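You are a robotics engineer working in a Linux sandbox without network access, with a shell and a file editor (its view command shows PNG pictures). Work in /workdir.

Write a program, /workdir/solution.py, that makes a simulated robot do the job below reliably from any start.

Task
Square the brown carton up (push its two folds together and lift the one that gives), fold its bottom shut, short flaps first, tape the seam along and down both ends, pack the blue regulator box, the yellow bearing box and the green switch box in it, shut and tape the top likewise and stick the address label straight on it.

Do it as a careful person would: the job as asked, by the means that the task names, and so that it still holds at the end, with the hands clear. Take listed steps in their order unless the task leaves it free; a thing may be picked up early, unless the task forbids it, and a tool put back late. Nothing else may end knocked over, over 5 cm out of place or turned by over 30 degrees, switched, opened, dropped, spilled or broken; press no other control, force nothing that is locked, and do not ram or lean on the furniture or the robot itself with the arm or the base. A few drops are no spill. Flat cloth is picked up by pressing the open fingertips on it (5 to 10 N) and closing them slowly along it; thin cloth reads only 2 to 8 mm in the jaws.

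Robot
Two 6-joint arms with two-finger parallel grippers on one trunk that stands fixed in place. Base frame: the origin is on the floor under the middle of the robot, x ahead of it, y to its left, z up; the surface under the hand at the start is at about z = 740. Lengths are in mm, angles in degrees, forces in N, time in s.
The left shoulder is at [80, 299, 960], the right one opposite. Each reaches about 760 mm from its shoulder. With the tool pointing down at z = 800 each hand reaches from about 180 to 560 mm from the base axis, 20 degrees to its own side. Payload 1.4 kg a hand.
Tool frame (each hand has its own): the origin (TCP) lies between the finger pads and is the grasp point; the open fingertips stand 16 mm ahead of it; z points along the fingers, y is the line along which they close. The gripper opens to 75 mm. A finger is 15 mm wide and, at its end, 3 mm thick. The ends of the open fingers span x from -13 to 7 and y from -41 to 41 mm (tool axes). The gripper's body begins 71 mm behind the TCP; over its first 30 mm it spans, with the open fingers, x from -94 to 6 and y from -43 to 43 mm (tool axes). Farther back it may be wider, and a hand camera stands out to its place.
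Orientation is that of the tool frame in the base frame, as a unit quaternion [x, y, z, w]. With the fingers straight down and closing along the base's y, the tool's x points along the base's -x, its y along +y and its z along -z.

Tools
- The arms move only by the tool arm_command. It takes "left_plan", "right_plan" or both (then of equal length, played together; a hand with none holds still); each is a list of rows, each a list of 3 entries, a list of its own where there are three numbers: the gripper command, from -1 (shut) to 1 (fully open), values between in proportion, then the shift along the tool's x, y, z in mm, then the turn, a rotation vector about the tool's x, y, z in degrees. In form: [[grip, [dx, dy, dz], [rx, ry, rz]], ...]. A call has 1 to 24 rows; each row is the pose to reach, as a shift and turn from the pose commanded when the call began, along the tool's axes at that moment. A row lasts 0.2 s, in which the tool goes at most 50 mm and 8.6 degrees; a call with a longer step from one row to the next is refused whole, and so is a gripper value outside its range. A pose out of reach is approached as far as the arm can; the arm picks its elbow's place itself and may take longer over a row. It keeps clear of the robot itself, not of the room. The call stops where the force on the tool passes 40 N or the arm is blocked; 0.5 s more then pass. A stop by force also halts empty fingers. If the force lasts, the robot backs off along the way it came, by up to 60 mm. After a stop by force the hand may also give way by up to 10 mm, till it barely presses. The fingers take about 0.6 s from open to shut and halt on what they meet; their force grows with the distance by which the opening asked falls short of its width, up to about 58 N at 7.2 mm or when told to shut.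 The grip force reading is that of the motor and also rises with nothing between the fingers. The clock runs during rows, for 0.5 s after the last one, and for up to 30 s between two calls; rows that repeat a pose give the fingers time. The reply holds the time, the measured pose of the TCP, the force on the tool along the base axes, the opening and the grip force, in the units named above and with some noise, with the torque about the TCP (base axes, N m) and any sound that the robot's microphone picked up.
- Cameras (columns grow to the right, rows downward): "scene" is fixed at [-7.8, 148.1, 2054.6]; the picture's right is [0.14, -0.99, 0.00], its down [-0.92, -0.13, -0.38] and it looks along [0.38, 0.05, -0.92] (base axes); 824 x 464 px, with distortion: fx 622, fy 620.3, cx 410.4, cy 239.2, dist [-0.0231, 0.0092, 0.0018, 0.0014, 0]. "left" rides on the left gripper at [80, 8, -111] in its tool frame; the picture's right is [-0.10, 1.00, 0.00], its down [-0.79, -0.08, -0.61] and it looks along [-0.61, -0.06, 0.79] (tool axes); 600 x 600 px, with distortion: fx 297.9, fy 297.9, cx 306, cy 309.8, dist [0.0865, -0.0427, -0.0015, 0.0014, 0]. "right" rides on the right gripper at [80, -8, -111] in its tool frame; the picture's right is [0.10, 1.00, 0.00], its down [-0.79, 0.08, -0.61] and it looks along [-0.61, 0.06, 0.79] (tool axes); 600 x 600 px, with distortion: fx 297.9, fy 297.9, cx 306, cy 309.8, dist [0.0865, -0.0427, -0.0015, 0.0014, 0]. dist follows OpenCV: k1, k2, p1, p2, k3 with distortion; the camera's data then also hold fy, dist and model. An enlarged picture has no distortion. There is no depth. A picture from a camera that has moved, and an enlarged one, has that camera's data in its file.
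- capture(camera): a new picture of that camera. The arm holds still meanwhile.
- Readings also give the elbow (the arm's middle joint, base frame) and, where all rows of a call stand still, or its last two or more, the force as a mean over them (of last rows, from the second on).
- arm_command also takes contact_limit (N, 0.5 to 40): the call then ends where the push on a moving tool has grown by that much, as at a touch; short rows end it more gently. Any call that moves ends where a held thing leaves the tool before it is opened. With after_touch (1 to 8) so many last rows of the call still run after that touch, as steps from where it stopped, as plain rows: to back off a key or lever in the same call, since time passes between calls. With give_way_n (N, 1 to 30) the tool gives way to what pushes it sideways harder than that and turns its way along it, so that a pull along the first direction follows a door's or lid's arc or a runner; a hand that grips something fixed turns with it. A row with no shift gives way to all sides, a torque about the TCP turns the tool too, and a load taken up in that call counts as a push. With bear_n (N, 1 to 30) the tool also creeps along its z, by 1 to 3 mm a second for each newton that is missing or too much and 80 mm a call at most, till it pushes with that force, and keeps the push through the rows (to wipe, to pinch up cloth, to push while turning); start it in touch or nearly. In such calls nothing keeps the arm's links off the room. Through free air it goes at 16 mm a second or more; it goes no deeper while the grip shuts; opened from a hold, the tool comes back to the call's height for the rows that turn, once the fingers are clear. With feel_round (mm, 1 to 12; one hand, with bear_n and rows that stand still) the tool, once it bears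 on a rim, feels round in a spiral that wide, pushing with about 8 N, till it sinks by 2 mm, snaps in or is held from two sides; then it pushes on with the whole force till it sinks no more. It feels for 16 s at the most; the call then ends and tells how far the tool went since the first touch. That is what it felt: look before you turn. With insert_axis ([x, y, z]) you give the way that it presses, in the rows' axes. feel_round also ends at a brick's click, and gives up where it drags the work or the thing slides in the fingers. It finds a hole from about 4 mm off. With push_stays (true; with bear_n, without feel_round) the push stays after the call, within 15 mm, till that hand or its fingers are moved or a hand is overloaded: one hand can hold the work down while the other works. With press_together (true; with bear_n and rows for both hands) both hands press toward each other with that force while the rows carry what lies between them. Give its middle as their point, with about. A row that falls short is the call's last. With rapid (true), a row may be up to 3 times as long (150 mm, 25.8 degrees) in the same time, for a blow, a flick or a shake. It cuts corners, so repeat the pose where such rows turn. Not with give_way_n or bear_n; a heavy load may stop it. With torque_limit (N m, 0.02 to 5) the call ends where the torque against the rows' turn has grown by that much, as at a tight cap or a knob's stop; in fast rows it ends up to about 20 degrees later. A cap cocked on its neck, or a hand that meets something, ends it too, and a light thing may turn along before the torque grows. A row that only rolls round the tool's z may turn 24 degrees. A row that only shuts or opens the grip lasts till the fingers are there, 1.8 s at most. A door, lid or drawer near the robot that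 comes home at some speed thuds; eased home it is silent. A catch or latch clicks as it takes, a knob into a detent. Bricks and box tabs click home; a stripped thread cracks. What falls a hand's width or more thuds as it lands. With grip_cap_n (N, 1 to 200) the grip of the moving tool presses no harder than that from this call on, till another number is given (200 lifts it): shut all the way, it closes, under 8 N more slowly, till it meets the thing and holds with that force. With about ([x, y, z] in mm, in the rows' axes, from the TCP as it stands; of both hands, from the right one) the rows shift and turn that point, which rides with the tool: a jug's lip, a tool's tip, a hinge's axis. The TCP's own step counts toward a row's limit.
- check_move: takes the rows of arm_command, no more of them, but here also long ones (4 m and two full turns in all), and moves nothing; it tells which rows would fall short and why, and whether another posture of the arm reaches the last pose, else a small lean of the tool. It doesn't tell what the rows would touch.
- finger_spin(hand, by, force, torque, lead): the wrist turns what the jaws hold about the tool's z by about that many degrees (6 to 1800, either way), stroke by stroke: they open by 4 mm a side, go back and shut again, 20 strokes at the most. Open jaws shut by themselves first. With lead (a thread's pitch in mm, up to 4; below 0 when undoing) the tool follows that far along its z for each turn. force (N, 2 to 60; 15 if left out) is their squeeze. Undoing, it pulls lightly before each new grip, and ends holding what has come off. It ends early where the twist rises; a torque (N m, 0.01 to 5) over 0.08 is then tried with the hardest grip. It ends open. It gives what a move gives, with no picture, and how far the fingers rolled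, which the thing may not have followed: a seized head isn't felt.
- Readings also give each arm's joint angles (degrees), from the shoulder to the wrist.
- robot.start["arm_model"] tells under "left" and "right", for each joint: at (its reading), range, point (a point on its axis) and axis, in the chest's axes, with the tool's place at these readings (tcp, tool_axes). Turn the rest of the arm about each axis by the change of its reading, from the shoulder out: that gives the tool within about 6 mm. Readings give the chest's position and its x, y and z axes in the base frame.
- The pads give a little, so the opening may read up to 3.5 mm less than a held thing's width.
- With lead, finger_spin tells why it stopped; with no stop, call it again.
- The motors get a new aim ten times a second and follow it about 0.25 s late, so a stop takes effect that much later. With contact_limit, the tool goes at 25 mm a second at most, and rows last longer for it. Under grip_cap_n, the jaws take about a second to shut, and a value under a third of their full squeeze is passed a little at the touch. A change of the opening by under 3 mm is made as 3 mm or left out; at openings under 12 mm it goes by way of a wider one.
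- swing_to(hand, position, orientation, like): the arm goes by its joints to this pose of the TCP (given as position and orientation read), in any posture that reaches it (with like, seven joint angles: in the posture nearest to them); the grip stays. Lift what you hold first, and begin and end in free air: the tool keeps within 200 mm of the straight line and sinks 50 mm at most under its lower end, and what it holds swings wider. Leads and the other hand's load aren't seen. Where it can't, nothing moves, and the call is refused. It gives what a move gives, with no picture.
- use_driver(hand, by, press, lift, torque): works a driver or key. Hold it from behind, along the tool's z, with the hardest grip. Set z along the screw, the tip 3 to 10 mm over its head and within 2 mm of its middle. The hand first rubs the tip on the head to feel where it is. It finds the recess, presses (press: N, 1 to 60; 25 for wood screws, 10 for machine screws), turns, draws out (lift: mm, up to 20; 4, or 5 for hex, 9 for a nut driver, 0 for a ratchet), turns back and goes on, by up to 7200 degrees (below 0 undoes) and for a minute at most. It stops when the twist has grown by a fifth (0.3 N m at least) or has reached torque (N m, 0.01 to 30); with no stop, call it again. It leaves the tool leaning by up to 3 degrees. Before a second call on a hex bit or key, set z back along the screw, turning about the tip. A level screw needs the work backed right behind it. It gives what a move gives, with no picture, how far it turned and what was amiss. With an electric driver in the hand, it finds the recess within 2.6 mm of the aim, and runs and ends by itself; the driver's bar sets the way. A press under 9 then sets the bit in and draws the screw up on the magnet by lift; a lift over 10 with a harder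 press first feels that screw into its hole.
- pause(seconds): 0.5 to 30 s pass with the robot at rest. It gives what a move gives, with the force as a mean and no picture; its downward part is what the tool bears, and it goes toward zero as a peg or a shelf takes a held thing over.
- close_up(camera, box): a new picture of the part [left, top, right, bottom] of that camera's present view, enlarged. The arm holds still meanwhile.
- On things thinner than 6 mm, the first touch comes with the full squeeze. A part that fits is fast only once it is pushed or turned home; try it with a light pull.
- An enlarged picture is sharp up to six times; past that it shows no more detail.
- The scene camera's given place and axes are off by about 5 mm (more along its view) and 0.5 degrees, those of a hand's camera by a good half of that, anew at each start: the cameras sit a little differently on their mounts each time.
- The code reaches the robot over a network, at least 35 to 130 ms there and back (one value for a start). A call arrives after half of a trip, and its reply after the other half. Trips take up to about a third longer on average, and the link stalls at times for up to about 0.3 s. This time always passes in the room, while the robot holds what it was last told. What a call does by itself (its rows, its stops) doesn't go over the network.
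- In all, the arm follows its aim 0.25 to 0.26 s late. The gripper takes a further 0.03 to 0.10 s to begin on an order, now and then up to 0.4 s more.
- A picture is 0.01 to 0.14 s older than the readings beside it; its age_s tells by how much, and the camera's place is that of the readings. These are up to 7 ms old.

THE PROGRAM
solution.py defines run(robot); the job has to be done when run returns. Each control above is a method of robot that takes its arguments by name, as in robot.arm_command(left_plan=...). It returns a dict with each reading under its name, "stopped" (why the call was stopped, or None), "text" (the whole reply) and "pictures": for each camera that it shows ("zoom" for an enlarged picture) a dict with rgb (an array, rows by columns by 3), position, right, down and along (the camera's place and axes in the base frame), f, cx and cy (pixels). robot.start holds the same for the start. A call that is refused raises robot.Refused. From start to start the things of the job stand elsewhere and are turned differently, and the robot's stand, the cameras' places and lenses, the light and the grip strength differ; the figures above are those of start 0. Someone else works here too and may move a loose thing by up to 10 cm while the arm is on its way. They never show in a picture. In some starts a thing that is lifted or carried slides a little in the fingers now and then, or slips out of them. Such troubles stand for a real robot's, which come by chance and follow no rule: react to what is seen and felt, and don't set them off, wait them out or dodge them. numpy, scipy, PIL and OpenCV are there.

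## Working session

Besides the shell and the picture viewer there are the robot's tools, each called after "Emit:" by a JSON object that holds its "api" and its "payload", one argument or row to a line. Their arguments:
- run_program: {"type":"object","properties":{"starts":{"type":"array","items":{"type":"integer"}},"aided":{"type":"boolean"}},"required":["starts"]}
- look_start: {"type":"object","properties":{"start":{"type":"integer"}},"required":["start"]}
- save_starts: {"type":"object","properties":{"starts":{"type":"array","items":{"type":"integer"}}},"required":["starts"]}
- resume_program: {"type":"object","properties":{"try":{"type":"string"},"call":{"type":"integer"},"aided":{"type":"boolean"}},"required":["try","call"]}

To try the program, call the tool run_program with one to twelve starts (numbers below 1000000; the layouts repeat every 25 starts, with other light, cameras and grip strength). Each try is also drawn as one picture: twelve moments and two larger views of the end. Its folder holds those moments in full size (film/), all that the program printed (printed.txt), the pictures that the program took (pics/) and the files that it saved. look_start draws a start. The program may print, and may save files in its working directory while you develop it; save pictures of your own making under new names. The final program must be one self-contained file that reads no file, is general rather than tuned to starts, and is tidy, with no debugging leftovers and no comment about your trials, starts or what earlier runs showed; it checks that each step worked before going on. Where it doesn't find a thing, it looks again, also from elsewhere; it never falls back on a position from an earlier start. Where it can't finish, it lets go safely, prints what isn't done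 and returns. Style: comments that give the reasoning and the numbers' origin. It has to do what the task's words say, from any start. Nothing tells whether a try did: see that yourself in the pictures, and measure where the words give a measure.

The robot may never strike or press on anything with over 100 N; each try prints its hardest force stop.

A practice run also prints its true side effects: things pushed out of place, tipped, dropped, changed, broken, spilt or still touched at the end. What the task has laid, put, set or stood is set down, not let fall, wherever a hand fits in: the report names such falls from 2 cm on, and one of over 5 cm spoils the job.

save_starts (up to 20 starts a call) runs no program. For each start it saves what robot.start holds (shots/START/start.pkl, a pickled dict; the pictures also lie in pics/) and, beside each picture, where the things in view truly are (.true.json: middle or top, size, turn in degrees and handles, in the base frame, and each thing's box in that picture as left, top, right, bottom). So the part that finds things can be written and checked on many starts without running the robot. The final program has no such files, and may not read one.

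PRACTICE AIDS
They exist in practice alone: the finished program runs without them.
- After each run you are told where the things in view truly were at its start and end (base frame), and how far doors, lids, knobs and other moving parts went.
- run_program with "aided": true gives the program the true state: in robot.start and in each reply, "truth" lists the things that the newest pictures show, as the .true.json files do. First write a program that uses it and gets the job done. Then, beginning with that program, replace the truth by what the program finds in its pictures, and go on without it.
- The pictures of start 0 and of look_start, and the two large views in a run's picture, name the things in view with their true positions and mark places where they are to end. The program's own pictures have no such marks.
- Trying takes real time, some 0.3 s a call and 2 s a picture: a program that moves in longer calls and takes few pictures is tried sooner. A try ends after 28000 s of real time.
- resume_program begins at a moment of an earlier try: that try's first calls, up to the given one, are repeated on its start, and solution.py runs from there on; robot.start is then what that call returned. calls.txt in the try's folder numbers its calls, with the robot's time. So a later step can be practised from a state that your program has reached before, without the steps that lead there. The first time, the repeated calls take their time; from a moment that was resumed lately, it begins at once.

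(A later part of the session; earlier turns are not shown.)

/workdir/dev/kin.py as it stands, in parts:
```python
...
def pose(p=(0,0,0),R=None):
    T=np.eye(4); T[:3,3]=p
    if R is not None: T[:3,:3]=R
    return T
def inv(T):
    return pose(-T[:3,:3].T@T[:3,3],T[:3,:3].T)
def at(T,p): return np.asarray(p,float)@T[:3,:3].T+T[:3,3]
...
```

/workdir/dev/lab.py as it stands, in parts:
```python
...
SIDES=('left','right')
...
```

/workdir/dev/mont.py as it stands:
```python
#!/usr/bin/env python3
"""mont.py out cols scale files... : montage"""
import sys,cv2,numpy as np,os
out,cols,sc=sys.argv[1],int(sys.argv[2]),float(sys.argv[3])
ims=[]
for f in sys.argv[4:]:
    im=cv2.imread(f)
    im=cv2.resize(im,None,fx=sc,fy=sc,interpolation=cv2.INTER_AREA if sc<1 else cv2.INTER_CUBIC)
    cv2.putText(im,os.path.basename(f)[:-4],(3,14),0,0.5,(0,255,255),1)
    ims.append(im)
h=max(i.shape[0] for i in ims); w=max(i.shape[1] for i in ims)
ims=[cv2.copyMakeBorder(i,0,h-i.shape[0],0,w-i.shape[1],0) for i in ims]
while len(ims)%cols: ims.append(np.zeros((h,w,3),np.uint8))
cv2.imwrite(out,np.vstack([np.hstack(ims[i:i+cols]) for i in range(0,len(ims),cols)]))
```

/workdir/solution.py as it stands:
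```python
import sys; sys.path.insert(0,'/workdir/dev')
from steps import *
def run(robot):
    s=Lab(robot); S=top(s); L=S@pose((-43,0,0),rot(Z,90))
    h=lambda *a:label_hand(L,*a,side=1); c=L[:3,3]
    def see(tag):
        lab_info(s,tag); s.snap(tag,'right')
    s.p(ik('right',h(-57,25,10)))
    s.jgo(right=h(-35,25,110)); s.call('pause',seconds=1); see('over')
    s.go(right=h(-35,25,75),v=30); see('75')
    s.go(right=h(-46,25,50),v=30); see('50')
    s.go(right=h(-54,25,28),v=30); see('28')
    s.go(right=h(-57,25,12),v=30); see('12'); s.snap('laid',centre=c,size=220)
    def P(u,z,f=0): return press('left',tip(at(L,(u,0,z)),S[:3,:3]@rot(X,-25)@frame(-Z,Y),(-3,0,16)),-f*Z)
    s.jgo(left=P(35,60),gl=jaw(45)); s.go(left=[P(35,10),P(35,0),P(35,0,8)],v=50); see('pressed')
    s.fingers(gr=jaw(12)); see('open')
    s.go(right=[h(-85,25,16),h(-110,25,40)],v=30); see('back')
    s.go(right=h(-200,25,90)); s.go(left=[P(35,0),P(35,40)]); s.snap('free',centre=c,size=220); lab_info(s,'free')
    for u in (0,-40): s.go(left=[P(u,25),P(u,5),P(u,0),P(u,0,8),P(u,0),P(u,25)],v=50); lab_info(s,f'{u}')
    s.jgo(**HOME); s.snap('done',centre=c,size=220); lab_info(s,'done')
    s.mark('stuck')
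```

```bash
cd /workdir/dev; cat t_cal.py; time python3 t_cal2.py; cat ../runs/008_start0/solution.py; ls ../runs/008_start0; ls -la --time-style=full-iso ../runs/008_start0/solution.py ../runs/008_start11/solution.py ../runs/008_start0/printed.txt ../runs/008_start11/printed.txt ../runs/008_start0/log.txt ../runs/008_start11/log.txt
```

```text
from lab import *
from scipy.optimize import least_squares
from scipy.ndimage import map_coordinates,gaussian_filter
import sys
d=pickle.load(open('/workdir/runs/008_start0/s002_carton.pkl','rb'))
pts={'Ltop':(266,736,746),'Ltop2':(576,776,752),'Btop':(590,772,753),'Btop2':(1038,832,753),'Bw':(1036,988,753),'Bw2':(1024,1183,753),'Bb':(1005,1350,753),'Bb2':(523,1281,753),'Lb':(510,1270,752),'Lb2':(178,1225,747),'Fb':(177,1234,743),'Lw':(199,1061,747),'Lw2':(231,884,747)}
for k,(u,v,z) in pts.items(): print(k,on_plane(d['cam'],(u/1.5,(v-690)/1.5),z),end='; ')
print()
def brown(im):
    f=gaussian_filter(im.astype(float),(.7,.7,0))+3
    return (f[...,0]-f[...,2])/(f.sum(-1))
def outline(C):
    # x along tube, y along length, relative to the front wall's middle
    E=[((137,-287,13.5),(137,-53,13.5)),((137,-287,13.5),(53,-287,13.5)),((-53,-287,13.5),(-137,-287,13.5)),((-45,-290,13.5),(45,-290,13.5)),((-137,-287,13.5),(-137,-53,13.5)),
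       ((137,-40,3.5),(137,117,3.5)),((-137,-40,3.5),(-137,117,3.5)),((133,117,7.5),(50,117,7.5)),((-133,117,7.5),(-50,117,7.5))]
    P,N=[],[]
    for a,b in E:
        a,b=np.array(a,float),np.array(b,float); n=np.cross(unit(b-a),Z); n*=np.sign(n@((a+b)/2-[0,-85,0]))
        for t in np.linspace(.08,.92,int(np.linalg.norm(b-a)/8)): P.append(a+(b-a)*t); N.append(n)
    return at(C,P),np.array(N)@C[:3,:3].T
def moved(cam,x):
    R=Rot.from_rotvec(np.radians(x[3:])).as_matrix()
    return dict(cam,position=cam['position']+x[:3],**{k:R@cam[k] for k in('right','down','along')})
def fit(cam,im,C,prior=(15,6)):
    B=brown(im); G=im.astype(float).mean(-1); P,N=outline(C); x=np.zeros(6)
    for rng in (45,25,12,6,4):
        c=moved(cam,x); u=project(c,P); n=project(c,P+N)-u; t=project(c,P+np.cross(N,Z))-u; t/=np.linalg.norm(t,axis=1)[:,None]; n=n-(n*t).sum(1)[:,None]*t; n/=np.linalg.norm(n,axis=1)[:,None]
        s=np.arange(-rng-3,rng+3.1,.5); S=u[:,None]+n[:,None]*s[None,:,None]
        b=map_coordinates(B,[S[...,1],S[...,0]],order=1,cval=np.nan); g=map_coordinates(G,[S[...,1],S[...,0]],order=1)
        sc=np.nan_to_num(b[:,:-12]-b[:,12:],nan=-1); sc[(g[:,12:]<55)|(b[:,:-12]<.09)|(b[:,:-12]>.26)]=-1
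        i=sc.argmax(1); ok=sc.max(1)>.07; k=np.arange(len(i))
        off=np.zeros(len(i))
        for j in k[ok]:
            w=b[j,i[j]:i[j]+13]; w=(w-w[-1])/(w[0]-w[-1]); off[j]=s[i[j]]+.5*(np.clip(w,0,1).sum()-.5)
        Q=u+n*off[:,None]
        if ok.sum()<20: return None
        f=lambda x: np.r_[((project(moved(cam,x),P[ok])-Q[ok])*n[ok]).sum(1),x[:3]/prior[0],x[3:]/prior[1]]
        r=least_squares(f,x,loss='cauchy',f_scale=max(rng/8,.7)); x=r.x
    return x,ok.sum(),np.median(np.abs(r.fun)),np.sqrt(np.diag(np.linalg.inv(r.jac.T@r.jac))),(at(inv(C),P[ok]),Q[ok],n[ok],cam,C,r.jac.T@r.jac)
if __name__=='__main__':
  out=[]
  for run,C in (('008_start0',pose((455,175,740))),('008_start11',pose((449,219,740),rot(Z,17)))):
    for f in sorted(glob.glob(f'/workdir/runs/{run}/s*_cal.pkl')):
        d=pickle.load(open(f,'rb')); im=cv2.imread(f[:-3]+'png')[...,::-1]; cam=d['cam']
        side=min(SIDES,key=lambda k:np.linalg.norm(cam['position']-d['r'][k+'_position']))
        r=fit(cam,im,C)
        if r is None: print('none'); continue
        x,n,e,sd,Q=r; T=pose(d['r'][side+'_position'],Rot.from_quat(d['r'][side+'_orientation']).as_matrix())
        R=Rot.from_rotvec(np.radians(x[3:])).as_matrix(); Tt=pose(cam['position']+x[:3]+R@(T[:3,3]-cam['position']),R@T[:3,:3])
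        q=np.delete(d['r'][side+'_joint angles'],2); dq=ik(side,Tt)-ik(side,T) if ik(side,Tt) is not None else None
        print(run[-2:],side[0],n,f'{e:.1f}',f'sd{sd[:3].max():.1f}','dTCP',Tt[:3,3]-T[:3,3],'rtool',T[:3,:3].T@x[3:],'dq',dq,'q',np.round(q).astype(int))
        out.append((run,side,q,T,Tt,sd,d['r'][side+'_ft_force'],n,e,Q))
  pickle.dump(out,open('/workdir/tmp/cal.pkl','wb'))
t0 l toolrot       med 1.80 dq [0. 0. 0. 0. 0. 0.] tool [-0.5  0.5 -9.6 -1.  -0.5 -1.7] sag [0. 0. 0. 0. 0.] gain  [-2.9 -3.7]
t0 l joint         med 0.58 dq [ 0.  -1.   1.1 -2.2  0.1  0.6] tool [ 0.9  3.9 -3.8 -0.2 -0.3 -0.1] sag [0. 0. 0. 0. 0.] gain  [0.8 1.9]
t0 l joint+tool    med 0.59 dq [ 0.  -1.1  1.2 -2.3  0.1 -1.8] tool [ 1.2  2.  -4.1 -0.2 -0.4 -2.5] sag [0. 0. 0. 0. 0.] gain  [0.8 1.9]
t0 l joint+sag     med 0.41 dq [ 0.4 -2.6  2.1 -2.7  0.2  0.5] tool [-1.   4.6 -1.3 -0.  -0.2 -0. ] sag [1. 0. 8. 7. 0.] gain  [-0.6 -0.3]
t0 l j+t+sag       med 0.41 dq [ 0.4 -2.6  2.1 -2.7  0.2 -1.1] tool [-0.8  3.4 -1.5 -0.  -0.2 -1.7] sag [1. 0. 8. 6. 1.] gain  [-0.6 -0.2]
t0 l j+t+sag+gain  med 0.38 dq [ 0.4 -1.7  1.4 -2.5  0.2 -1.3] tool [-0.9  3.6 -0.6  0.  -0.2 -1.8] sag [-0.  1.  7.  8.  1.] gain [ 0.   1.3  0.1 -0.3 -0.  -0.1] [-0.5 -0.2]
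t0 l j+t+sag+fr    med 0.39 dq [ 0.4 -2.6  2.  -2.7  0.2 -1.1] tool [-0.9  3.5 -1.5 -0.  -0.2 -1.7] sag [1. 0. 7. 7. 1.] gain [ 0.1 -0.   0. ] [-0.6 -0.2]
t0 r toolrot       med 2.44 dq [0. 0. 0. 0. 0. 0.] tool [  2.9  -1.1 -10.5  -0.7  -0.7   2. ] sag [0. 0. 0. 0. 0.] gain  [4.5 7.9]
t0 r joint         med 0.68 dq [-1.9  0.3  0.3  1.9 -2.5  2.4] tool [-4.8 -0.8 -0.6 -0.3  0.4 -0. ] sag [0. 0. 0. 0. 0.] gain  [0.8 1.1]
t0 r joint+tool    med 0.68 dq [-2.   0.3  0.3  1.9 -2.5  3.8] tool [-5.  -1.9 -0.6 -0.4  0.4 -1.4] sag [0. 0. 0. 0. 0.] gain  [0.8 1.1]
t0 r joint+sag     med 0.68 dq [-1.9  0.2  0.9  1.8 -2.4  2.5] tool [-4.7 -0.8  0.1 -0.3  0.4 -0. ] sag [ 0. -1.  2. -1.  1.] gain  [0.7 0.9]
t0 r j+t+sag       med 0.69 dq [-1.9  0.2  0.7  1.8 -2.4  3.6] tool [-5.1 -1.8  0.3 -0.4  0.4 -1.1] sag [ 0. -1.  2. -1.  1.] gain  [0.6 0.8]
t0 r j+t+sag+gain  med 0.44 dq [-2.   0.2 -0.8  3.6 -2.7  3.4] tool [-2.6 -1.9  3.5 -0.4  0.3 -1.1] sag [ 0. -2.  5. 45.  1.] gain [-0.4  0.5  0.7 -0.1  0.8  0. ] [1.8 2.4]
t0 r j+t+sag+fr    med 0.58 dq [-1.9  0.2  2.9  1.2 -2.4  3. ] tool [-4.2 -0.5  0.5 -0.3  0.3 -0.6] sag [ 0. -4.  6. -3.  1.] gain [ 0.2  0.  -0. ] [0.4 0.7]
11 l toolrot       med 0.95 dq [0. 0. 0. 0. 0. 0.] tool [-1.   7.8  3.1  1.   0.4  1. ] sag [0. 0. 0. 0. 0.] gain  [2.7 4.2]
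11 l joint         med 0.58 dq [-0.  -0.2 -0.2  0.8  0.6 -1.6] tool [ 1.4  2.3 -1.9  0.5 -0.1 -0. ] sag [0. 0. 0. 0. 0.] gain  [2.4 4.3]
11 l joint+tool    med 0.59 dq [-0.  -0.2 -0.2  0.8  0.6 -0. ] tool [ 1.5  3.9 -2.2  0.6 -0.1  1.5] sag [0. 0. 0. 0. 0.] gain  [2.5 4.5]
11 l joint+sag     med 0.58 dq [-0.  -1.1  0.9  1.   0.5 -1.7] tool [ 0.6  2.5 -1.   0.6 -0.  -0. ] sag [ 1. -2.  4. -1. -0.] gain  [2.1 3.7]
11 l j+t+sag       med 0.58 dq [-0.  -1.2  0.9  1.   0.5 -0.3] tool [ 0.5  4.  -1.2  0.6 -0.   1.4] sag [ 1. -2.  4. -1. -0.] gain  [2.2 3.9]
11 l j+t+sag+gain  med 0.53 dq [ 0.  -0.8  0.1  1.9  0.5 -0.6] tool [ 1.3  3.8 -0.8  0.7 -0.2  0.8] sag [ 2. -4.  4. 15.  0.] gain [-0.3 -1.1  0.2 -0.8  0.6 -0. ] [2.  3.9]
11 l j+t+sag+fr    med 0.55 dq [ 0.1 -1.4  0.6  1.2  0.6  0. ] tool [ 1.2  4.6 -1.8  0.7 -0.   1.7] sag [ 1. -2.  5. -0. -0.] gain [ 0.1  0.  -0.1] [2.7 4.8]
11 r toolrot       med 1.92 dq [0. 0. 0. 0. 0. 0.] tool [ 11.8   0.9 -19.6   0.4  -2.2   0.6] sag [0. 0. 0. 0. 0.] gain  [4.1 8.5]
11 r joint         med 0.66 dq [-0.8  1.2 -0.6  0.1 -1.9  0.2] tool [-1.   0.3 -9.2  0.1 -0.4 -0. ] sag [0. 0. 0. 0. 0.] gain  [ 0.1 -0.8]
11 r joint+tool    med 0.67 dq [-0.8  1.3 -0.6  0.1 -1.9  0.7] tool [-0.8  0.1 -9.6  0.1 -0.4 -0.5] sag [0. 0. 0. 0. 0.] gain  [ 0.1 -0.6]
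11 r joint+sag     med 0.70 dq [-0.9  0.7  0.3 -0.  -2.   0.3] tool [ -1.3   0.5 -10.3   0.1  -0.3  -0. ] sag [ 0. -1. -0.  1.  1.] gain  [0.4 0. ]
11 r j+t+sag       med 0.71 dq [-0.9  0.8  0.4 -0.1 -2.   1. ] tool [ -1.3   0.2 -11.5   0.2  -0.3  -0.7] sag [ 0. -1. -1. -0.  1.] gain  [0.5 0.3]
11 r j+t+sag+gain  med 0.68 dq [-0.7  1.  -0.2  0.4 -2.2  0.8] tool [-1.4  0.4 -8.9  0.1 -0.3 -0.7] sag [ 0. -1. -2. 35.  1.] gain [-0.7 -0.5 -0.3 -0.6  0.7  0. ] [-0.3 -0.8]
11 r j+t+sag+fr    med 0.65 dq [-0.9  0.3  2.3 -0.6 -2.   1.2] tool [ -1.2   0.1 -11.2   0.1  -0.3  -1. ] sag [ 1. -3.  3.  1.  2.] gain [ 0.2  0.1 -0.1] [0.6 0.3]
import sys; sys.path.insert(0,'/workdir/dev')
from lab import *
def run(robot):
    s=Lab(robot)
    rng=np.random.default_rng(1)
    s.jgo(left=pose((300,480,1000),DOWN),right=pose((300,-400,1000),DOWN))
    s.snap('carton',centre=(455,90,750),size=340)
    if abs(s.scene['position'][0]+7.8)<.1:
        p=np.array([450,-100,1000.]); v=unit(p-s.scene['position'])
        for nm,R in (('side',frame(np.cross(v,np.cross(Y,v)),y=v)),('side',frame(np.cross(v,np.cross(Y,v)),y=-v)),('front',frame(np.cross(v,np.cross(X,v)),x=v))):
            T=pose(p,R); s.p(nm,margin('right',T),ik('right',T))
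            if margin('right',T)>0:
                s.jgo(right=T); s.snap('g'+nm,centre=at(T,(-10,0,-70)),size=260)
                if nm=='front': s.fingers(gr=-1); s.snap('g'+nm,centre=at(T,(-10,0,-70)),size=260); s.fingers(gr=1)
        s.jgo(right=pose((300,-400,1000),DOWN))
    for side,sg in (('right',-1),('left',1)):
        n=0
        while n<14:
            p=np.array([rng.uniform(280,600),90+sg*rng.uniform(-60,330),rng.uniform(930,1150)])
            R=Rot.random(random_state=rng.integers(1e9)).as_matrix(); T=pose(p,R)
            c=at(T,(80,0,-111)); al=R@[-.61,0,.79]; dn=R@[-.79,0,-.61]
            look=unit(al-0.45*dn)
            if margin(side,T)<5 or look@unit(np.array([455,90,750])-c)<.97 or c[2]<930 or R[2,2]>.2 or at(T,(-44,0,-166))[0]<200: continue
            q0,q1=ik(side,s.cmd[side]),ik(side,T)
            if min(min(fk(side,q0+(q1-q0)*t)[2,3],at(fk(side,q0+(q1-q0)*t),(80,0,-111))[2]) for t in np.linspace(0,1,10))<900: continue
            s.jgo(**{side:T}); s.snap('cal',side); n+=1; s.show('',[side])
        s.jgo(**{side:pose((300,sg*450,1000),DOWN)})
    s.mark()
calls.txt
film
film.png
hist.pkl
log.txt
pics
printed.txt
s002_carton.pkl
s002_carton.png
s004_gside.pkl
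s004_gside.png
s007_cal.pkl
s007_cal.png
s009_cal.pkl
s009_cal.png
s011_cal.pkl
s011_cal.png
s013_cal.pkl
s013_cal.png
s015_cal.pkl
s015_cal.png
s017_cal.pkl
s017_cal.png
s019_cal.pkl
s019_cal.png
s021_cal.pkl
s021_cal.png
s023_cal.pkl
s023_cal.png
s025_cal.pkl
s025_cal.png
s027_cal.pkl
s027_cal.png
s029_cal.pkl
s029_cal.png
s032_cal.pkl
s032_cal.png
s035_cal.pkl
s035_cal.png
s038_cal.pkl
s038_cal.png
s040_cal.pkl
s040_cal.png
s042_cal.pkl
s042_cal.png
s044_cal.pkl
s044_cal.png
s047_cal.pkl
s047_cal.png
s050_cal.pkl
s050_cal.png
s052_cal.pkl
s052_cal.png
s054_cal.pkl
s054_cal.png
s056_cal.pkl
s056_cal.png
s059_cal.pkl
s059_cal.png
s061_cal.pkl
s061_cal.png
s064_cal.pkl
s064_cal.png
s067_cal.pkl
s067_cal.png
s069_cal.pkl
s069_cal.png
solution.py
states.pkl
-rw-r--r-- 1 agent agent 2687 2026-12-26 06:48:10.712125982 +0000 ../runs/008_start0/log.txt
-rw-r--r-- 1 agent agent    0 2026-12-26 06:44:24.524072864 +0000 ../runs/008_start0/printed.txt
-rw-r--r-- 1 agent agent 1702 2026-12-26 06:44:23.842513492 +0000 ../runs/008_start0/solution.py
-rw-r--r-- 1 agent agent 2492 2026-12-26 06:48:00.118542871 +0000 ../runs/008_start11/log.txt
-rw-r--r-- 1 agent agent    0 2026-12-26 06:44:24.299682869 +0000 ../runs/008_start11/printed.txt
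-rw-r--r-- 1 agent agent 1702 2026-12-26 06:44:23.591821693 +0000 ../runs/008_start11/solution.py
real	1m8.843s
user	1m38.079s
sys	0m0.368s
```

```bash
cd /workdir; python3 - <<'E'
import glob,cv2,numpy as np
fs=sorted(glob.glob('runs/008_start0/s*.png'))[:8]+sorted(glob.glob('runs/008_start11/s*.png'))[:4]
print(fs)
E
python3 dev/mont.py tmp/m.png 4 0.5 $(ls runs/008_start0/s*.png | head -8) $(ls runs/008_start11/s*.png | head -4)
```

```text
['runs/008_start0/s002_carton.png', 'runs/008_start0/s004_gside.png', 'runs/008_start0/s007_cal.png', 'runs/008_start0/s009_cal.png', 'runs/008_start0/s011_cal.png', 'runs/008_start0/s013_cal.png', 'runs/008_start0/s015_cal.png', 'runs/008_start0/s017_cal.png', 'runs/008_start11/s002_carton.png', 'runs/008_start11/s004_cal.png', 'runs/008_start11/s006_cal.png', 'runs/008_start11/s008_cal.png']
```

View /workdir/tmp/m.png

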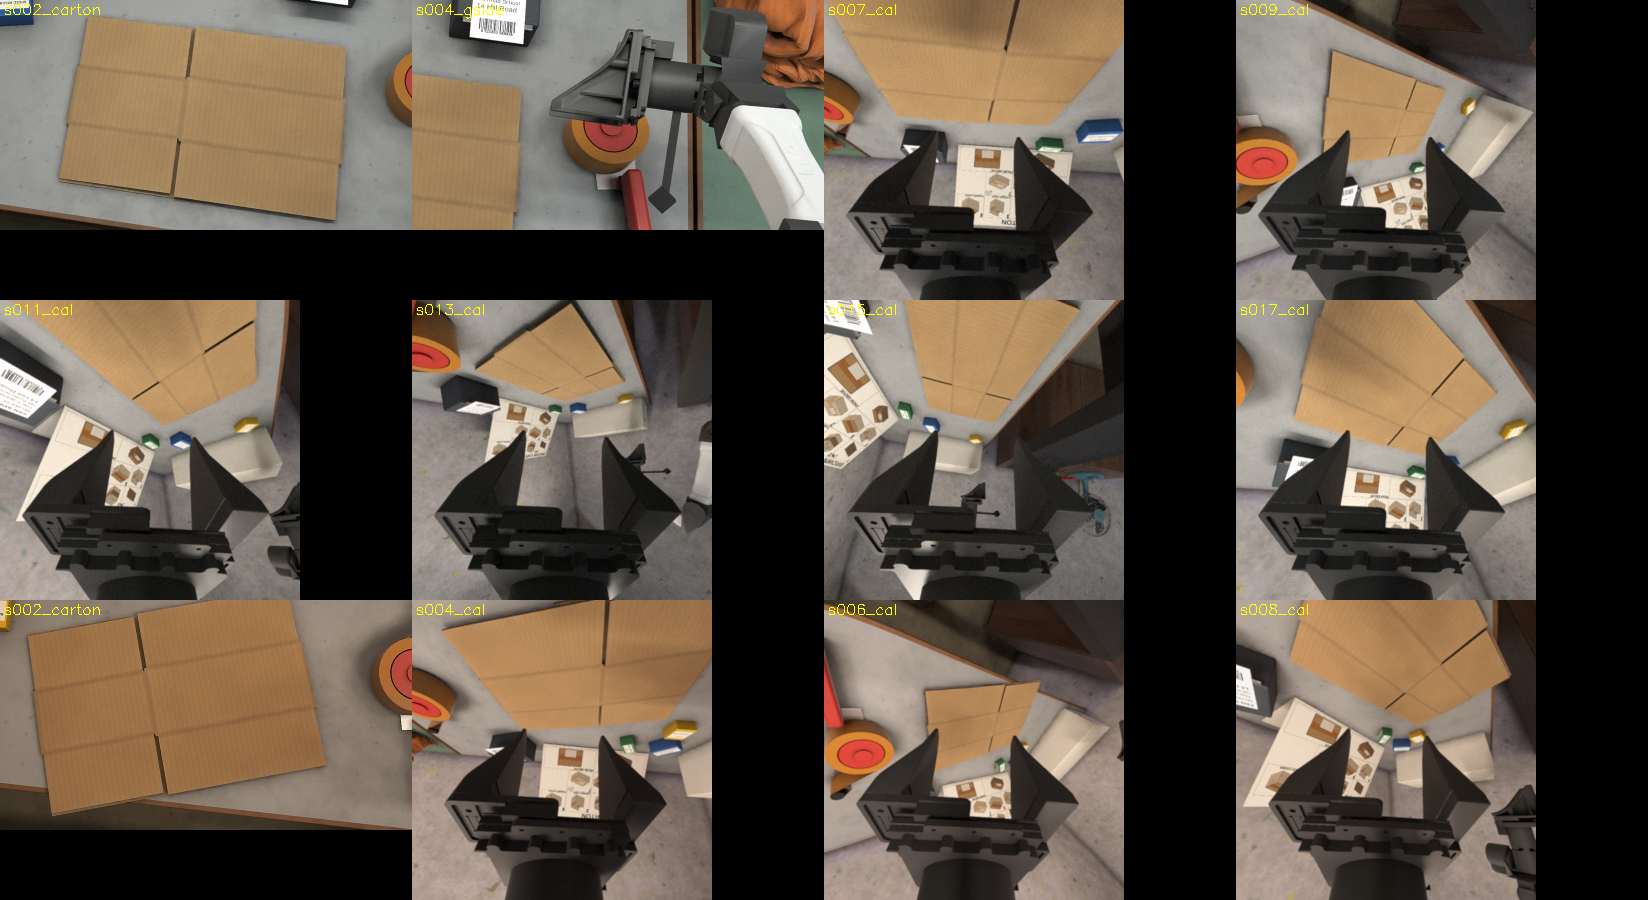

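```bash
cd /workdir/dev; python3 - <<'E'
from lab import *
for i in range(25):
    d=pickle.load(open(f'../shots/{i}/start.pkl','rb')); out=[]
    for k in SIDES:
        T=pose(d[k+'_position'],Rot.from_quat(d[k+'_orientation']).as_matrix()); c=d['pictures'][k]
        out.append(f"{at(inv(T),c['position'])}{np.round(c['along']@T[:3,:3]*100).astype(int)} f{c['f']:.0f} {c['rgb'].shape[:2]} p{np.round(T[:3,3]).astype(int)}")
    c=d['pictures']['scene']
    print(i,*out,'|',np.round(c['position']).astype(int),f"{c['f']:.0f}",c['rgb'].shape[:2])
print(d.keys(), d['pictures']['left'].keys(), d['pictures']['left'].get('model'))
E
cd ..; python3 dev/mont.py tmp/m.png 9 0.36 shots/{0..24}/pics/000_left.png shots/{0..10}/pics/000_right.png
```

```text
0 [  80.3    8.  -110.7][-61  -6  79] f298 (600, 600) p[ 269  288 1024] [  80.4   -7.  -112.6][-61   6  79] f298 (600, 600) p[273 -19 959] | [  -8  148 2055] 622 (464, 824)
1 [  80.1    7.7 -111.3][-61  -6  79] f298 (600, 600) p[312 471 959] [  79.7   -7.1 -112.3][-61   6  79] f298 (600, 600) p[267  54 960] | [ 187  254 1833] 488 (464, 824)
2 [  80.     8.  -111.2][-61  -6  79] f298 (600, 600) p[263 328 985] [  80.4   -6.9 -112.7][-61   6  79] f298 (600, 600) p[272  19 961] | [ 338  -54 1707] 513 (464, 824)
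3 [  77.8    7.6 -108.2][-61  -6  79] f298 (600, 600) p[289 270 959] [  80.4   -8.5 -112.5][-61   6  79] f298 (600, 600) p[271 -18 959] | [ -72  168 2029] 622 (464, 824)
4 [  80.     8.1 -111.2][-61  -6  79] f298 (600, 600) p[277 282 958] [  79.7   -7.6 -112.5][-61   6  79] f298 (600, 600) p[269  41 960] | [ 256  237 1760] 428 (464, 824)
5 [  79.6    8.5 -111.1][-61  -6  79] f298 (600, 600) p[ 282  339 1015] [  79.5   -7.8 -112.6][-61   6  79] f298 (600, 600) p[273  15 960] | [ 102  425 2049] 622 (464, 824)
6 [  80.     8.2 -111. ][-61  -6  79] f298 (600, 600) p[339 412 959] [  79.4   -7.6 -112.4][-61   6  79] f298 (600, 600) p[267  50 959] | [ 254   -3 1810] 500 (464, 824)
7 [  79.8    8.1 -110.7][-61  -6  79] f298 (600, 600) p[279 279 987] [  79.4   -7.5 -112.7][-61   6  79] f298 (600, 600) p[272   0 960] | [ 185   32 2077] 622 (464, 824)
8 [  80.2    7.9 -110.8][-61  -6  79] f298 (600, 600) p[287 337 958] [  79.4   -6.9 -112.6][-61   6  79] f298 (600, 600) p[271  13 960] | [ 254  280 1764] 556 (464, 824)
9 [  80.     8.  -110.6][-61  -6  79] f298 (600, 600) p[239 312 958] [  79.5   -6.5 -112.8][-61   6  79] f298 (600, 600) p[270  -5 959] | [  99 -185 2049] 622 (464, 824)
10 [  80.1    7.8 -110.8][-61  -6  79] f298 (600, 600) p[297 456 959] [  79.3   -8.4 -112.6][-61   6  79] f298 (600, 600) p[272  25 959] | [  21  409 2071] 622 (464, 824)
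11 [  80.4    7.5 -111.1][-61  -6  79] f298 (600, 600) p[289 387 989] [  79.9   -7.  -112.5][-61   6  79] f298 (600, 600) p[272  12 959] | [ 330  115 1815] 375 (464, 824)
12 [  80.     7.9 -111.1][-61  -6  79] f298 (600, 600) p[309 387 990] [  80.7   -8.3 -112.6][-61   6  79] f298 (600, 600) p[272  12 961] | [ 108  650 1614] 602 (464, 824)
13 [  79.9    7.9 -110.9][-61  -6  79] f298 (600, 600) p[308 341 959] [  80.2   -8.7 -112.4][-61   6  79] f298 (600, 600) p[272   3 960] | [  57 -864 1408] 622 (464, 824)
14 [  80.     7.5 -110.6][-61  -6  79] f298 (600, 600) p[ 176  534 1000] [  80.    -9.1 -112.4][-61   6  79] f298 (600, 600) p[270  34 960] | [ 114  662 1593] 522 (464, 824)
15 [  79.9    7.9 -110.9][-61  -6  79] f298 (600, 600) p[ 250  302 1027] [  79.4   -6.8 -112.5][-61   6  79] f298 (600, 600) p[270  38 959] | [ 149  321 1757] 551 (464, 824)
16 [  80.3    7.8 -110.6][-61  -6  79] f298 (600, 600) p[ 172  532 1013] [  80.3   -8.3 -112.3][-61   6  79] f298 (600, 600) p[272  -6 959] | [ 161  179 1740] 565 (464, 824)
17 [  80.     7.9 -110.8][-61  -6  79] f298 (600, 600) p[268 292 958] [  80.1   -8.5 -112.6][-61   6  79] f298 (600, 600) p[274   3 959] | [ 268   22 1794] 504 (464, 824)
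18 [  80.2    7.6 -110.8][-61  -6  79] f298 (600, 600) p[308 384 958] [  81.    -7.3 -112.5][-61   6  79] f298 (600, 600) p[ 313 -343  992] | [ 234    1 1852] 622 (464, 824)
19 [  80.3    7.6 -110.9][-61  -6  79] f298 (600, 600) p[ 164  536 1018] [  80.7   -7.9 -112.4][-61   6  79] f298 (600, 600) p[273  20 960] | [ 213  270 1790] 569 (464, 824)
20 [  79.8    7.6 -111. ][-61  -6  79] f298 (600, 600) p[239 316 958] [  80.4   -8.6 -112.4][-61   6  79] f298 (600, 600) p[272   7 960] | [ 210  222 1776] 485 (464, 824)
21 [  80.1    7.9 -110.8][-61  -6  79] f298 (600, 600) p[ 265  376 1016] [  79.5   -7.2 -112.9][-61   6  79] f298 (600, 600) p[ 316 -347  956] | [ 268  155 1845] 474 (464, 824)
22 [  80.5    7.8 -110.9][-61  -6  79] f298 (600, 600) p[ 300  252 1005] [  80.5   -7.  -112.7][-61   6  79] f298 (600, 600) p[273 -24 959] | [ 297  -26 1740] 544 (464, 824)
23 [  79.9    8.2 -111.1][-61  -6  79] f298 (600, 600) p[182 528 979] [  79.6   -8.1 -112.2][-61   6  79] f298 (600, 600) p[272   4 960] | [ 247  771 1576] 556 (464, 824)
24 [  80.1    7.9 -110.7][-61  -6  79] f298 (600, 600) p[338 373 980] [  80.7   -7.9 -112.2][-61   6  79] f298 (600, 600) p[273 -18 959] | [ 326  307 1782] 527 (464, 824)
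dict_keys(['stopped', 'text', 't', 'left_position', 'left_orientation', 'left_ft_force', 'left_moment', 'left_opening', 'left_finger_force', 'left_joint angles', 'left_elbow', 'right_position', 'right_orientation', 'right_ft_force', 'right_moment', 'right_opening', 'right_finger_force', 'right_joint angles', 'right_elbow', 'chest position', 'chest axes', 'pictures', 'arm_model']) dict_keys(['position', 'right', 'down', 'along', 'f', 'cx', 'cy', 'fy', 'dist', 'model', 'age_s', 'rgb']) radial
```

View /workdir/tmp/m.png

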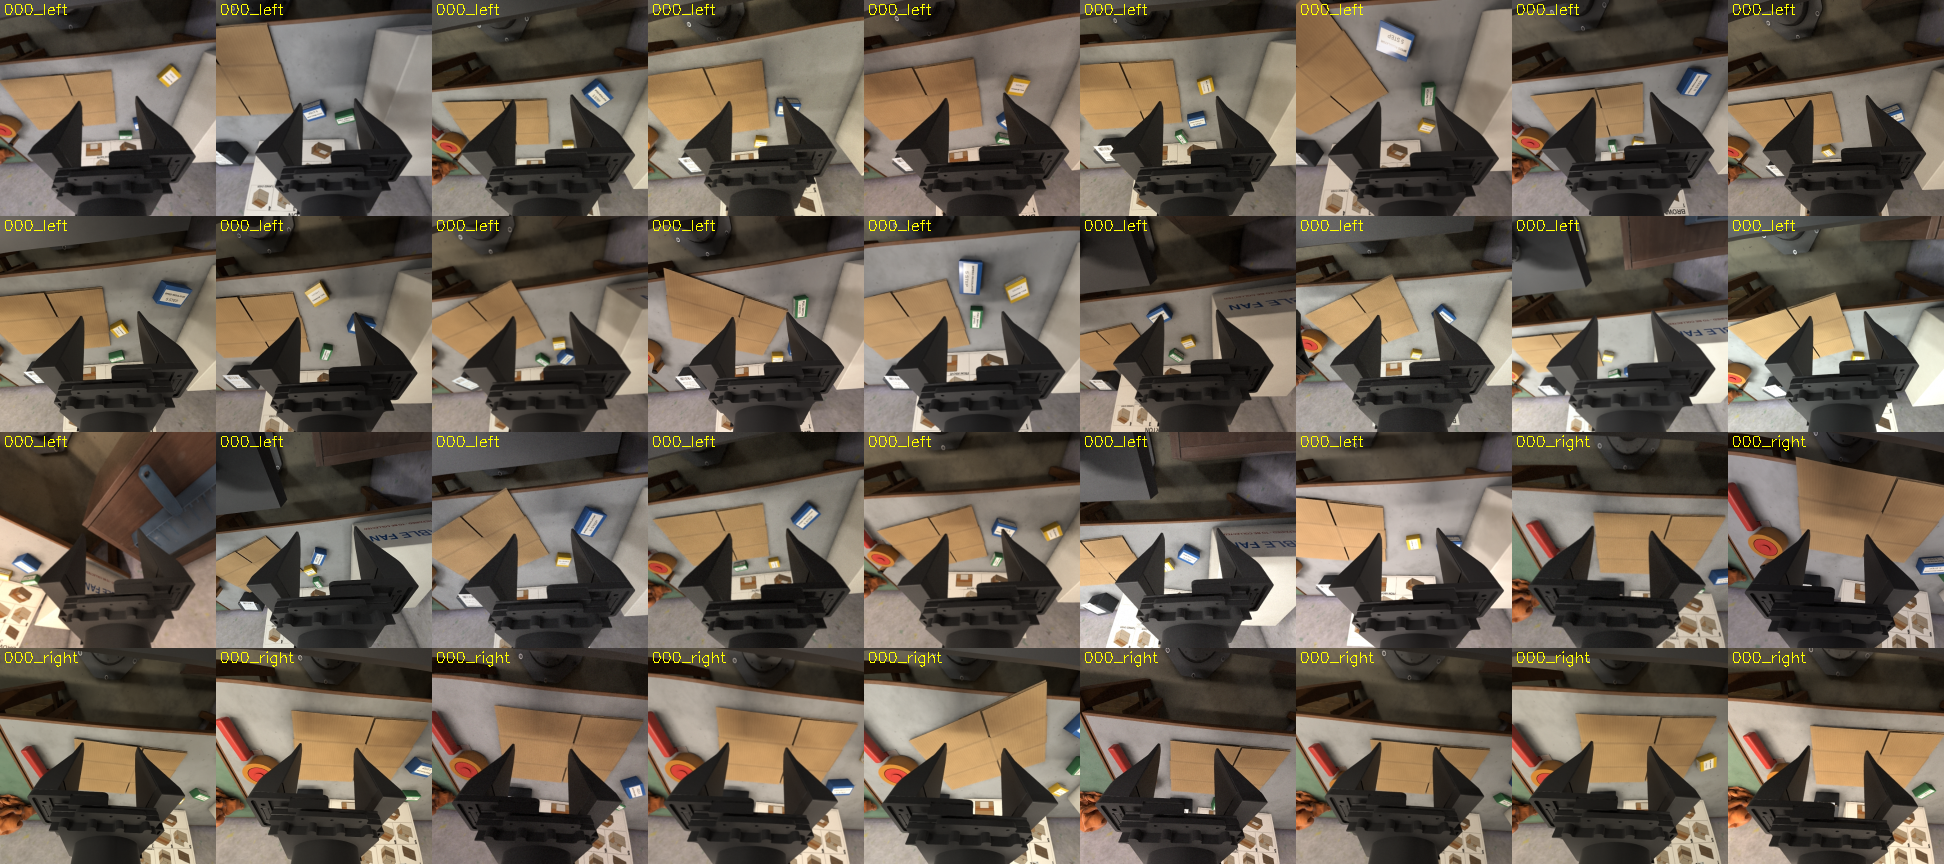

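```bash
cd /workdir; df -h . | tail -1; du -sh runs; free -m | head -2; cut -c1-200 runs/025_start0/log.txt | sed 's/ lbf.*lw=/ lw=/; s/ bbf.*lw=/ lw=/' | head -70; grep -l "near_path\|sweep\|fold_long" runs/*/solution.py
```

```text
/dev/vda        252G  2.4G   79G   3% /
858M	runs
               total        used        free      shared  buff/cache   available
Mem:            3984         203        3871          13          64        3781
resumed from /workdir/runs/020_start0/states.pkl 13
19 P10: r p[ 418.5 -194.6  831.6] e[ -0.6 -36.3 -11.2] r[-7.7  0.7 -3.1] F[ 0.8 -7.6 -1.2] o0.0
     carton  [392.0, 104.0, 848.0] -92.0 lw=2
21 P13: r p[ 418.5 -193.3  831.8] e[  1.3 -48.4 -14. ] r[-10.4   0.5  -4.2] F[ -0.8 -11.6   0.2] o0.0
     carton  [392.0, 105.0, 848.0] -92.0 lw=2
23 P16: r p[ 418.4 -192.6  832. ] e[  3.5 -60.8 -17.2] r[-13.1   0.1  -5.4] F[  0.2 -12.4   0.4] o0.0
     carton  [392.0, 105.0, 848.0] -92.0 lw=2
25 P20: r p[ 418.3 -190.3  832.4] e[  7.3 -75.5 -21.9] r[-16.5  -0.3  -6.8] F[  1.1 -16.    0.7] o0.0
     carton  [393.0, 106.0, 848.0] -92.0 lw=2
27 55: r p[ 417.6 -170.2  887.8] e[ -5.4 -57.4   0. ] r[-11.5   1.3  -2.9] F[ -5.9 -13.5   1.4] o0.0
     carton  [394.0, 123.0, 861.0] -92.0 lw=2
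29 85: r p[422.9 -41.1 911.8] e[ -0.9 -14.1   6.6] r[-2.1 -0.1 -0. ] F[-4.3 -6.   1.4] o0.0
     carton  [390.0, 88.0, 830.0] -91.0 lw=87
31 105: r p[423.9  21.9 902.1] e[ 0.7 -8.7  4.9] r[-1.2 -0.  -0.3] F[-1.5 -1.8  0.7] o0.0
     carton  [391.0, 88.0, 830.0] -91.0 lw=110 rw=110?
33 rest: r p[ 418.5 -219.6  901. ] e[-3.  -1.1 -4.9] r[-0.2  0.9 -0.4] F[ 0.1  0.3 -1.6] o0.0
     carton  [390.0, 89.0, 828.0] -91.0 lw=39 rw=39
MARK opened call 35 t 53.0
38 V95: r p[420.7   6.9 918.5] e[10.6  8.8 25.7] r[ 4.  -3.4 -0.1] F[-2.3 -1.9  5.2] o60.1
     carton  [391.0, 88.0, 830.0] -91.0 lw=96 rw=96?
MARK V call 41 t 64.0
42 125 [431.8 113.8 888.8]: r p[423.4  80.8 891.6] e[ 6.5 14.4 22.8] r[ 4.9 -1.8  0.5] F[-0.4  0.7  3.3] o59.8
     carton  [391.0, 89.0, 828.0] -91.0 lw=126 rw=126
44 135 [431.4 130.7 871.4]: r p[423.   97.9 875.6] e[ 4.9 12.7 24. ] r[ 4.8 -1.4  0.4] F[-0.7 -0.5  4.2] o59.8
     carton  [391.0, 87.0, 828.0] -91.0 lw=135 rw=135
46 142 [434.6 139.3 870.7]: r p[426.1 106.6 875.5] e[ 7.1  9.  37.4] r[ 4.8 -2.2  0.4] F[-6.8 -8.1  6.4] o59.5
     carton  [396.0, 94.0, 828.0] -91.0 lw=135 rw=135
48 146 [438.9 148.1 870.4]: r p[430.2 115.4 875.1] e[10.8 11.8 45.4] r[ 5.6 -2.6  0.3] F[-6.2 -9.5  8.1] o59.5
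     carton  [400.0, 102.0, 828.0] -91.0 lw=135 rw=135
50 149 [439.5 149.4 870.1]: r p[430.8 116.8 875.1] e[11.1  9.3 52. ] r[ 5.5 -2.5  0.2] F[-7.  -9.9 10. ] o59.5
     carton  [401.0, 103.0, 828.0] -91.0 lw=135 rw=135
52 152 [441.8 152.2 870. ]: r p[433.  119.6 874.8] e[13.3 10.1 59.1] r[ 6.  -2.8  0.2] F[-6.  -8.4 13.1] o59.5
     carton  [404.0, 105.0, 828.0] -91.0 lw=135 rw=135
54 155 [442.  152.5 869.6]: r p[433.2 119.9 874.4] e[13.6 10.1 66.7] r[ 5.9 -2.8  0.2] F[-1.  -4.6 15.3] o59.5
     carton  [404.0, 105.0, 828.0] -91.0 lw=135 rw=135
     carton  [405.0, 103.0, 828.0] -91.0 lw=91 rw=91
MARK squared call 60 t 80.9
runs/033_start0/solution.py
runs/037_start0/solution.py
runs/038_start0/solution.py
runs/060_start0/solution.py
runs/061_start0/solution.py
runs/062_start0/solution.py
runs/063_start0/solution.py
```

```bash
cd /workdir; grep -v '^import\|^from' runs/039_start0/solution.py; cut -c1-220 runs/039_start0/log.txt | head -50; head -12 runs/031_start0/log.txt | cut -c1-220
```

```text
def run(robot):
    s=Lab(robot); S=top(s); s.p(S)
    s.jgo(left=holder(S,70,90),gl=1); s.go(left=holder(S,70,50),v=60); eye(s,'on',['left'])
    for h,f,o in ((35,6,60),(20,12,45),(8,17,34),(0,21,30)):
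        s.go(left=holder(S,70,h,f),gl=jaw(o),v=60); eye(s,f'h{h}',['left'])
    s.snap('shut',centre=S[:3,3],size=450)
    S2=pose((430,40,S[2,3]),rot(Z,22))
    s.go(left=holder(S2,70,0,21,fx=6),v=60); eye(s,'moved',['left']); S=top(s); s.p(S)
    s.go(left=holder(S,70,0,22),v=60); S=top(s); s.p(S)
    take_gun(s)
    T=gun_at(s,S,-175,20,-15); s.p(ik('right',T)); s.jgo(right=T); s.p(roller(s,S))
    s.snap('ready',centre=S[:3,3],size=550); s.mark('ready')
resumed from /workdir/runs/038_start0/states.pkl 141
     body  brown c[289.0, 22.0, 876.0]90/-79.0 bbf=43 fbf=47 lbf=89 rbf=87 ftf=2 ltf=-0 bw=90 lw=90 rw=90
[[  1.   -0.2   0.  374.5]
 [  0.2   1.    0.   38. ]
 [ -0.    0.    1.  928.5]
 [  0.    0.    0.    1. ]]
   margin left -4 [ 360.4  110.8 1034. ] [ 20.3   4.9  91.3  75.9  77.2 122.2]
   !! 143 left hand out of reach, approached as far as the arm can: row 23 (row 23: joint 6 at its end (1 is at the shoulder); short by 3.0 mm and 3.0 degrees)
   margin left -4 [360.4 110.8 994. ] [ 20.3   4.5 100.9  66.7  77.2 122.2]
   !! 144 left hand out of reach, approached as far as the arm can: row 2 (row 2: joint 6 at its end (1 is at the shoulder); short by 11.0 mm and 1.0 degrees)
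144 on: l p[ 355.4  118.6 1023.6] e[-3.7  5.2 -0.4] r[ 1.1  2.1 -1. ] F[-0.1 -0.4  2. ] o75.0
     body  brown c[289.0, 22.0, 876.0]90/-79.0 bbf=43 fbf=47 lbf=89 rbf=87 btf=0 ftf=2 ltf=-0 bw=90 lw=90 rw=90
   margin left -4 [350.6 121.9 959.4] [ 20.3   6.1 105.4  65.3  79.8 122.2]
   !! 146 left hand out of reach, approached as far as the arm can: row 3 (row 3: joint 6 at its end (1 is at the shoulder); short by 11.0 mm and 2.0 degrees)
146 h35: l p[ 351.1  121.9 1002.5] e[-4.9  5.4  2.2] r[ 0.6  2.3 -1.7] F[ 3.4 -2.8  3.5] o60.1
     body  brown c[289.0, 22.0, 876.0]90/-79.0 bbf=43 fbf=47 lbf=89 rbf=87 btf=0 ftf=2 ltf=-0 bw=90 lw=90 rw=90
   margin left -4 [338.4 134.2 926.9] [ 20.3   7.9 109.8  63.8  82.5 122.2]
   !! 148 left hand out of reach, approached as far as the arm can: row 5 (row 5: joint 6 at its end (1 is at the shoulder); short by 11.0 mm and 2.0 degrees)
148 h20: l p[345.8 130.8 968.9] e[-2.1  6.2  2.1] r[-0.4  1.9 -1.6] F[ 0.3 -0.1  3.3] o45.0
     body  brown c[290.0, 23.0, 876.0]90/-79.0 bbf=43 fbf=63 lbf=89 rbf=88 btf=0 ftf=2 ltf=-0 bw=91 lw=89 rw=89
   margin left -4 [326.6 145.1 902. ] [ 20.3   9.5 113.1  62.7  84.6 122.2]
   !! 150 left hand out of reach, approached as far as the arm can: row 6 (row 6: joint 6 at its end (1 is at the shoulder); short by 12.0 mm and 2.0 degrees)
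150 h8: l p[344.  135.  940.9] e[ 3.9  2.9 -2.1] r[-2.9 -0.3 -1.3] F[ 2.3 -0.7 15.3] o34.1
     body  brown c[292.0, 24.0, 876.0]90/-79.0 bbf=43 fbf=90 lbf=90 rbf=90 btf=0 ftf=2 ltf=-0 bw=91 lw=89 rw=89
   margin left -4 [316.4 154.1 884.8] [ 20.3  10.8 115.4  62.2  86.4 122.2]
   !! 152 stopped in row 6 (left hand): the force on the tool passed its limit at 42 N (the readings are from after the stop); the commanded pose is now the measured one
152 h0: l p[344.5 125.2 948.5] e[0. 0. 0.] r[0. 0. 0.] F[-0.9  0.6  3.1] o30.1
     body  brown c[294.0, 15.0, 876.0]90/-77.0 bbf=43 fbf=84 lbf=90 rbf=89 btf=0 ftf=2 ltf=-0 bw=91 lw=89 rw=89
   margin left -16 [384.8 161.2 879. ] [ 18.5  16.4 108.9  56.6  91.1 134.3]
   !! 155 left hand out of reach, approached as far as the arm can: row 1 (row 1: joint 6 at its end (1 is at the shoulder); short by 6.0 mm and 2.0 degrees)
155 moved: l p[346.3 128.6 946. ] e[0.3 2.  0.1] r[ 0.2  0.  -0.1] F[-2.  -0.3  3.6] o30.1
     body  brown c[297.0, 16.0, 877.0]90/-76.0 bbf=43 fbf=86 lbf=90 rbf=89 btf=1 ftf=1 ltf=-0 bw=92 lw=88 rw=88
     body  brown c[297.0, 16.0, 877.0]90/-76.0 bbf=43 fbf=86 lbf=90 rbf=89 btf=1 ftf=1 ltf=-0 bw=92 lw=88 rw=88
[[  1.   -0.2   0.  382. ]
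 [  0.2   1.    0.   33.5]
 [ -0.    0.    1.  928.5]
 [  0.    0.    0.    1. ]]
   margin left -8 [315.8 152.3 880.9] [ 21.3  11.6 115.2  62.5  86.9 125.5]
   !! 158 left hand out of reach, approached as far as the arm can: row 2 (row 2: joint 6 at its end (1 is at the shoulder); short by 10.0 mm and 3.0 degrees)
     body  brown c[297.0, 18.0, 878.0]90/-76.0 bbf=43 fbf=90 lbf=90 rbf=90 btf=1 ftf=1 ltf=-0 bw=92 lw=88 rw=88
[[  1.   -0.2   0.  382. ]
 [  0.2   1.    0.   36. ]
 [ -0.    0.    1.  930.5]
 [  0.    0.    0.    1. ]]
163 grip: r p[ 418.5 -436.1  763.6] e[5.8 1.1 6.1] r[-0.2 -1.5  0.8] F[-1.8  1.1  1.8] o22.0
[ 10.3 -28.8 142.2 -36.2  87.   15.4]
[   3.1 -174.6   29.   -14.6   -5.1   -0.4]
MARK ready call 167 t 278.6
resumed from /workdir/runs/025_start0/states.pkl 60
64 shut: l p[359.6 141.1 956.6] e[-0.6  1.5  1.1] r[ 0.8 -1.1  0.8] F[ 0.  -0.3 -2.1] o2.8
66 62: l p[ 361.3   35.5 1046.1] e[ 0.3  5.1 12.1] r[ 0.7 -2.2 -0.2] F[-2.7  4.7  0.7] o2.8
     body  brown c[276.0, -3.0, 857.0]63/-74.0 back wa[430.0, 17.0, 935.0]/ left wa[320.0, 124.0, 896.0]/ right w[386.0, -110.0, 896.0]/ bbf=7 fbf=0 lbf=0 rbf=-0 btf=0 ltf=0 rtf=-0 bw=98 lw=82 rw=82
69 90: l p[493.2  68.  988.6] e[-0.8  1.9  5.8] r[ 0.1 -1.1  0.2] F[-4.6  4.  -2.6] o37.8
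     body  brown c[335.0, 14.0, 876.0]89/-74.0 back wa[507.0, 39.0, 879.0]/ left wa[388.0, 144.0, 878.0]/ right w[455.0, -91.0, 878.0]/ bbf=2 fbf=0 lbf=0 rbf=-0 btf=0 ltf=0 rtf=-0 bw=98 lw=82 rw=82
     body  brown c[334.0, 25.0, 876.0]90/-74.0 back wa[506.0, 48.0, 876.0]/ left wa[387.0, 154.0, 876.0]/ right w[454.0, -81.0, 876.0]/ bbf=1 fbf=0 lbf=-1 rbf=-0 ltf=0 rtf=-0 bw=98 lw=82 rw=82
[[  1.   -0.3   0.  418. ]
 [  0.3   1.    0.   48. ]
 [  0.    0.    1.  927. ]
 [  0.    0.    0.    1. ]]
MARK standing call 75 t 109.2
```

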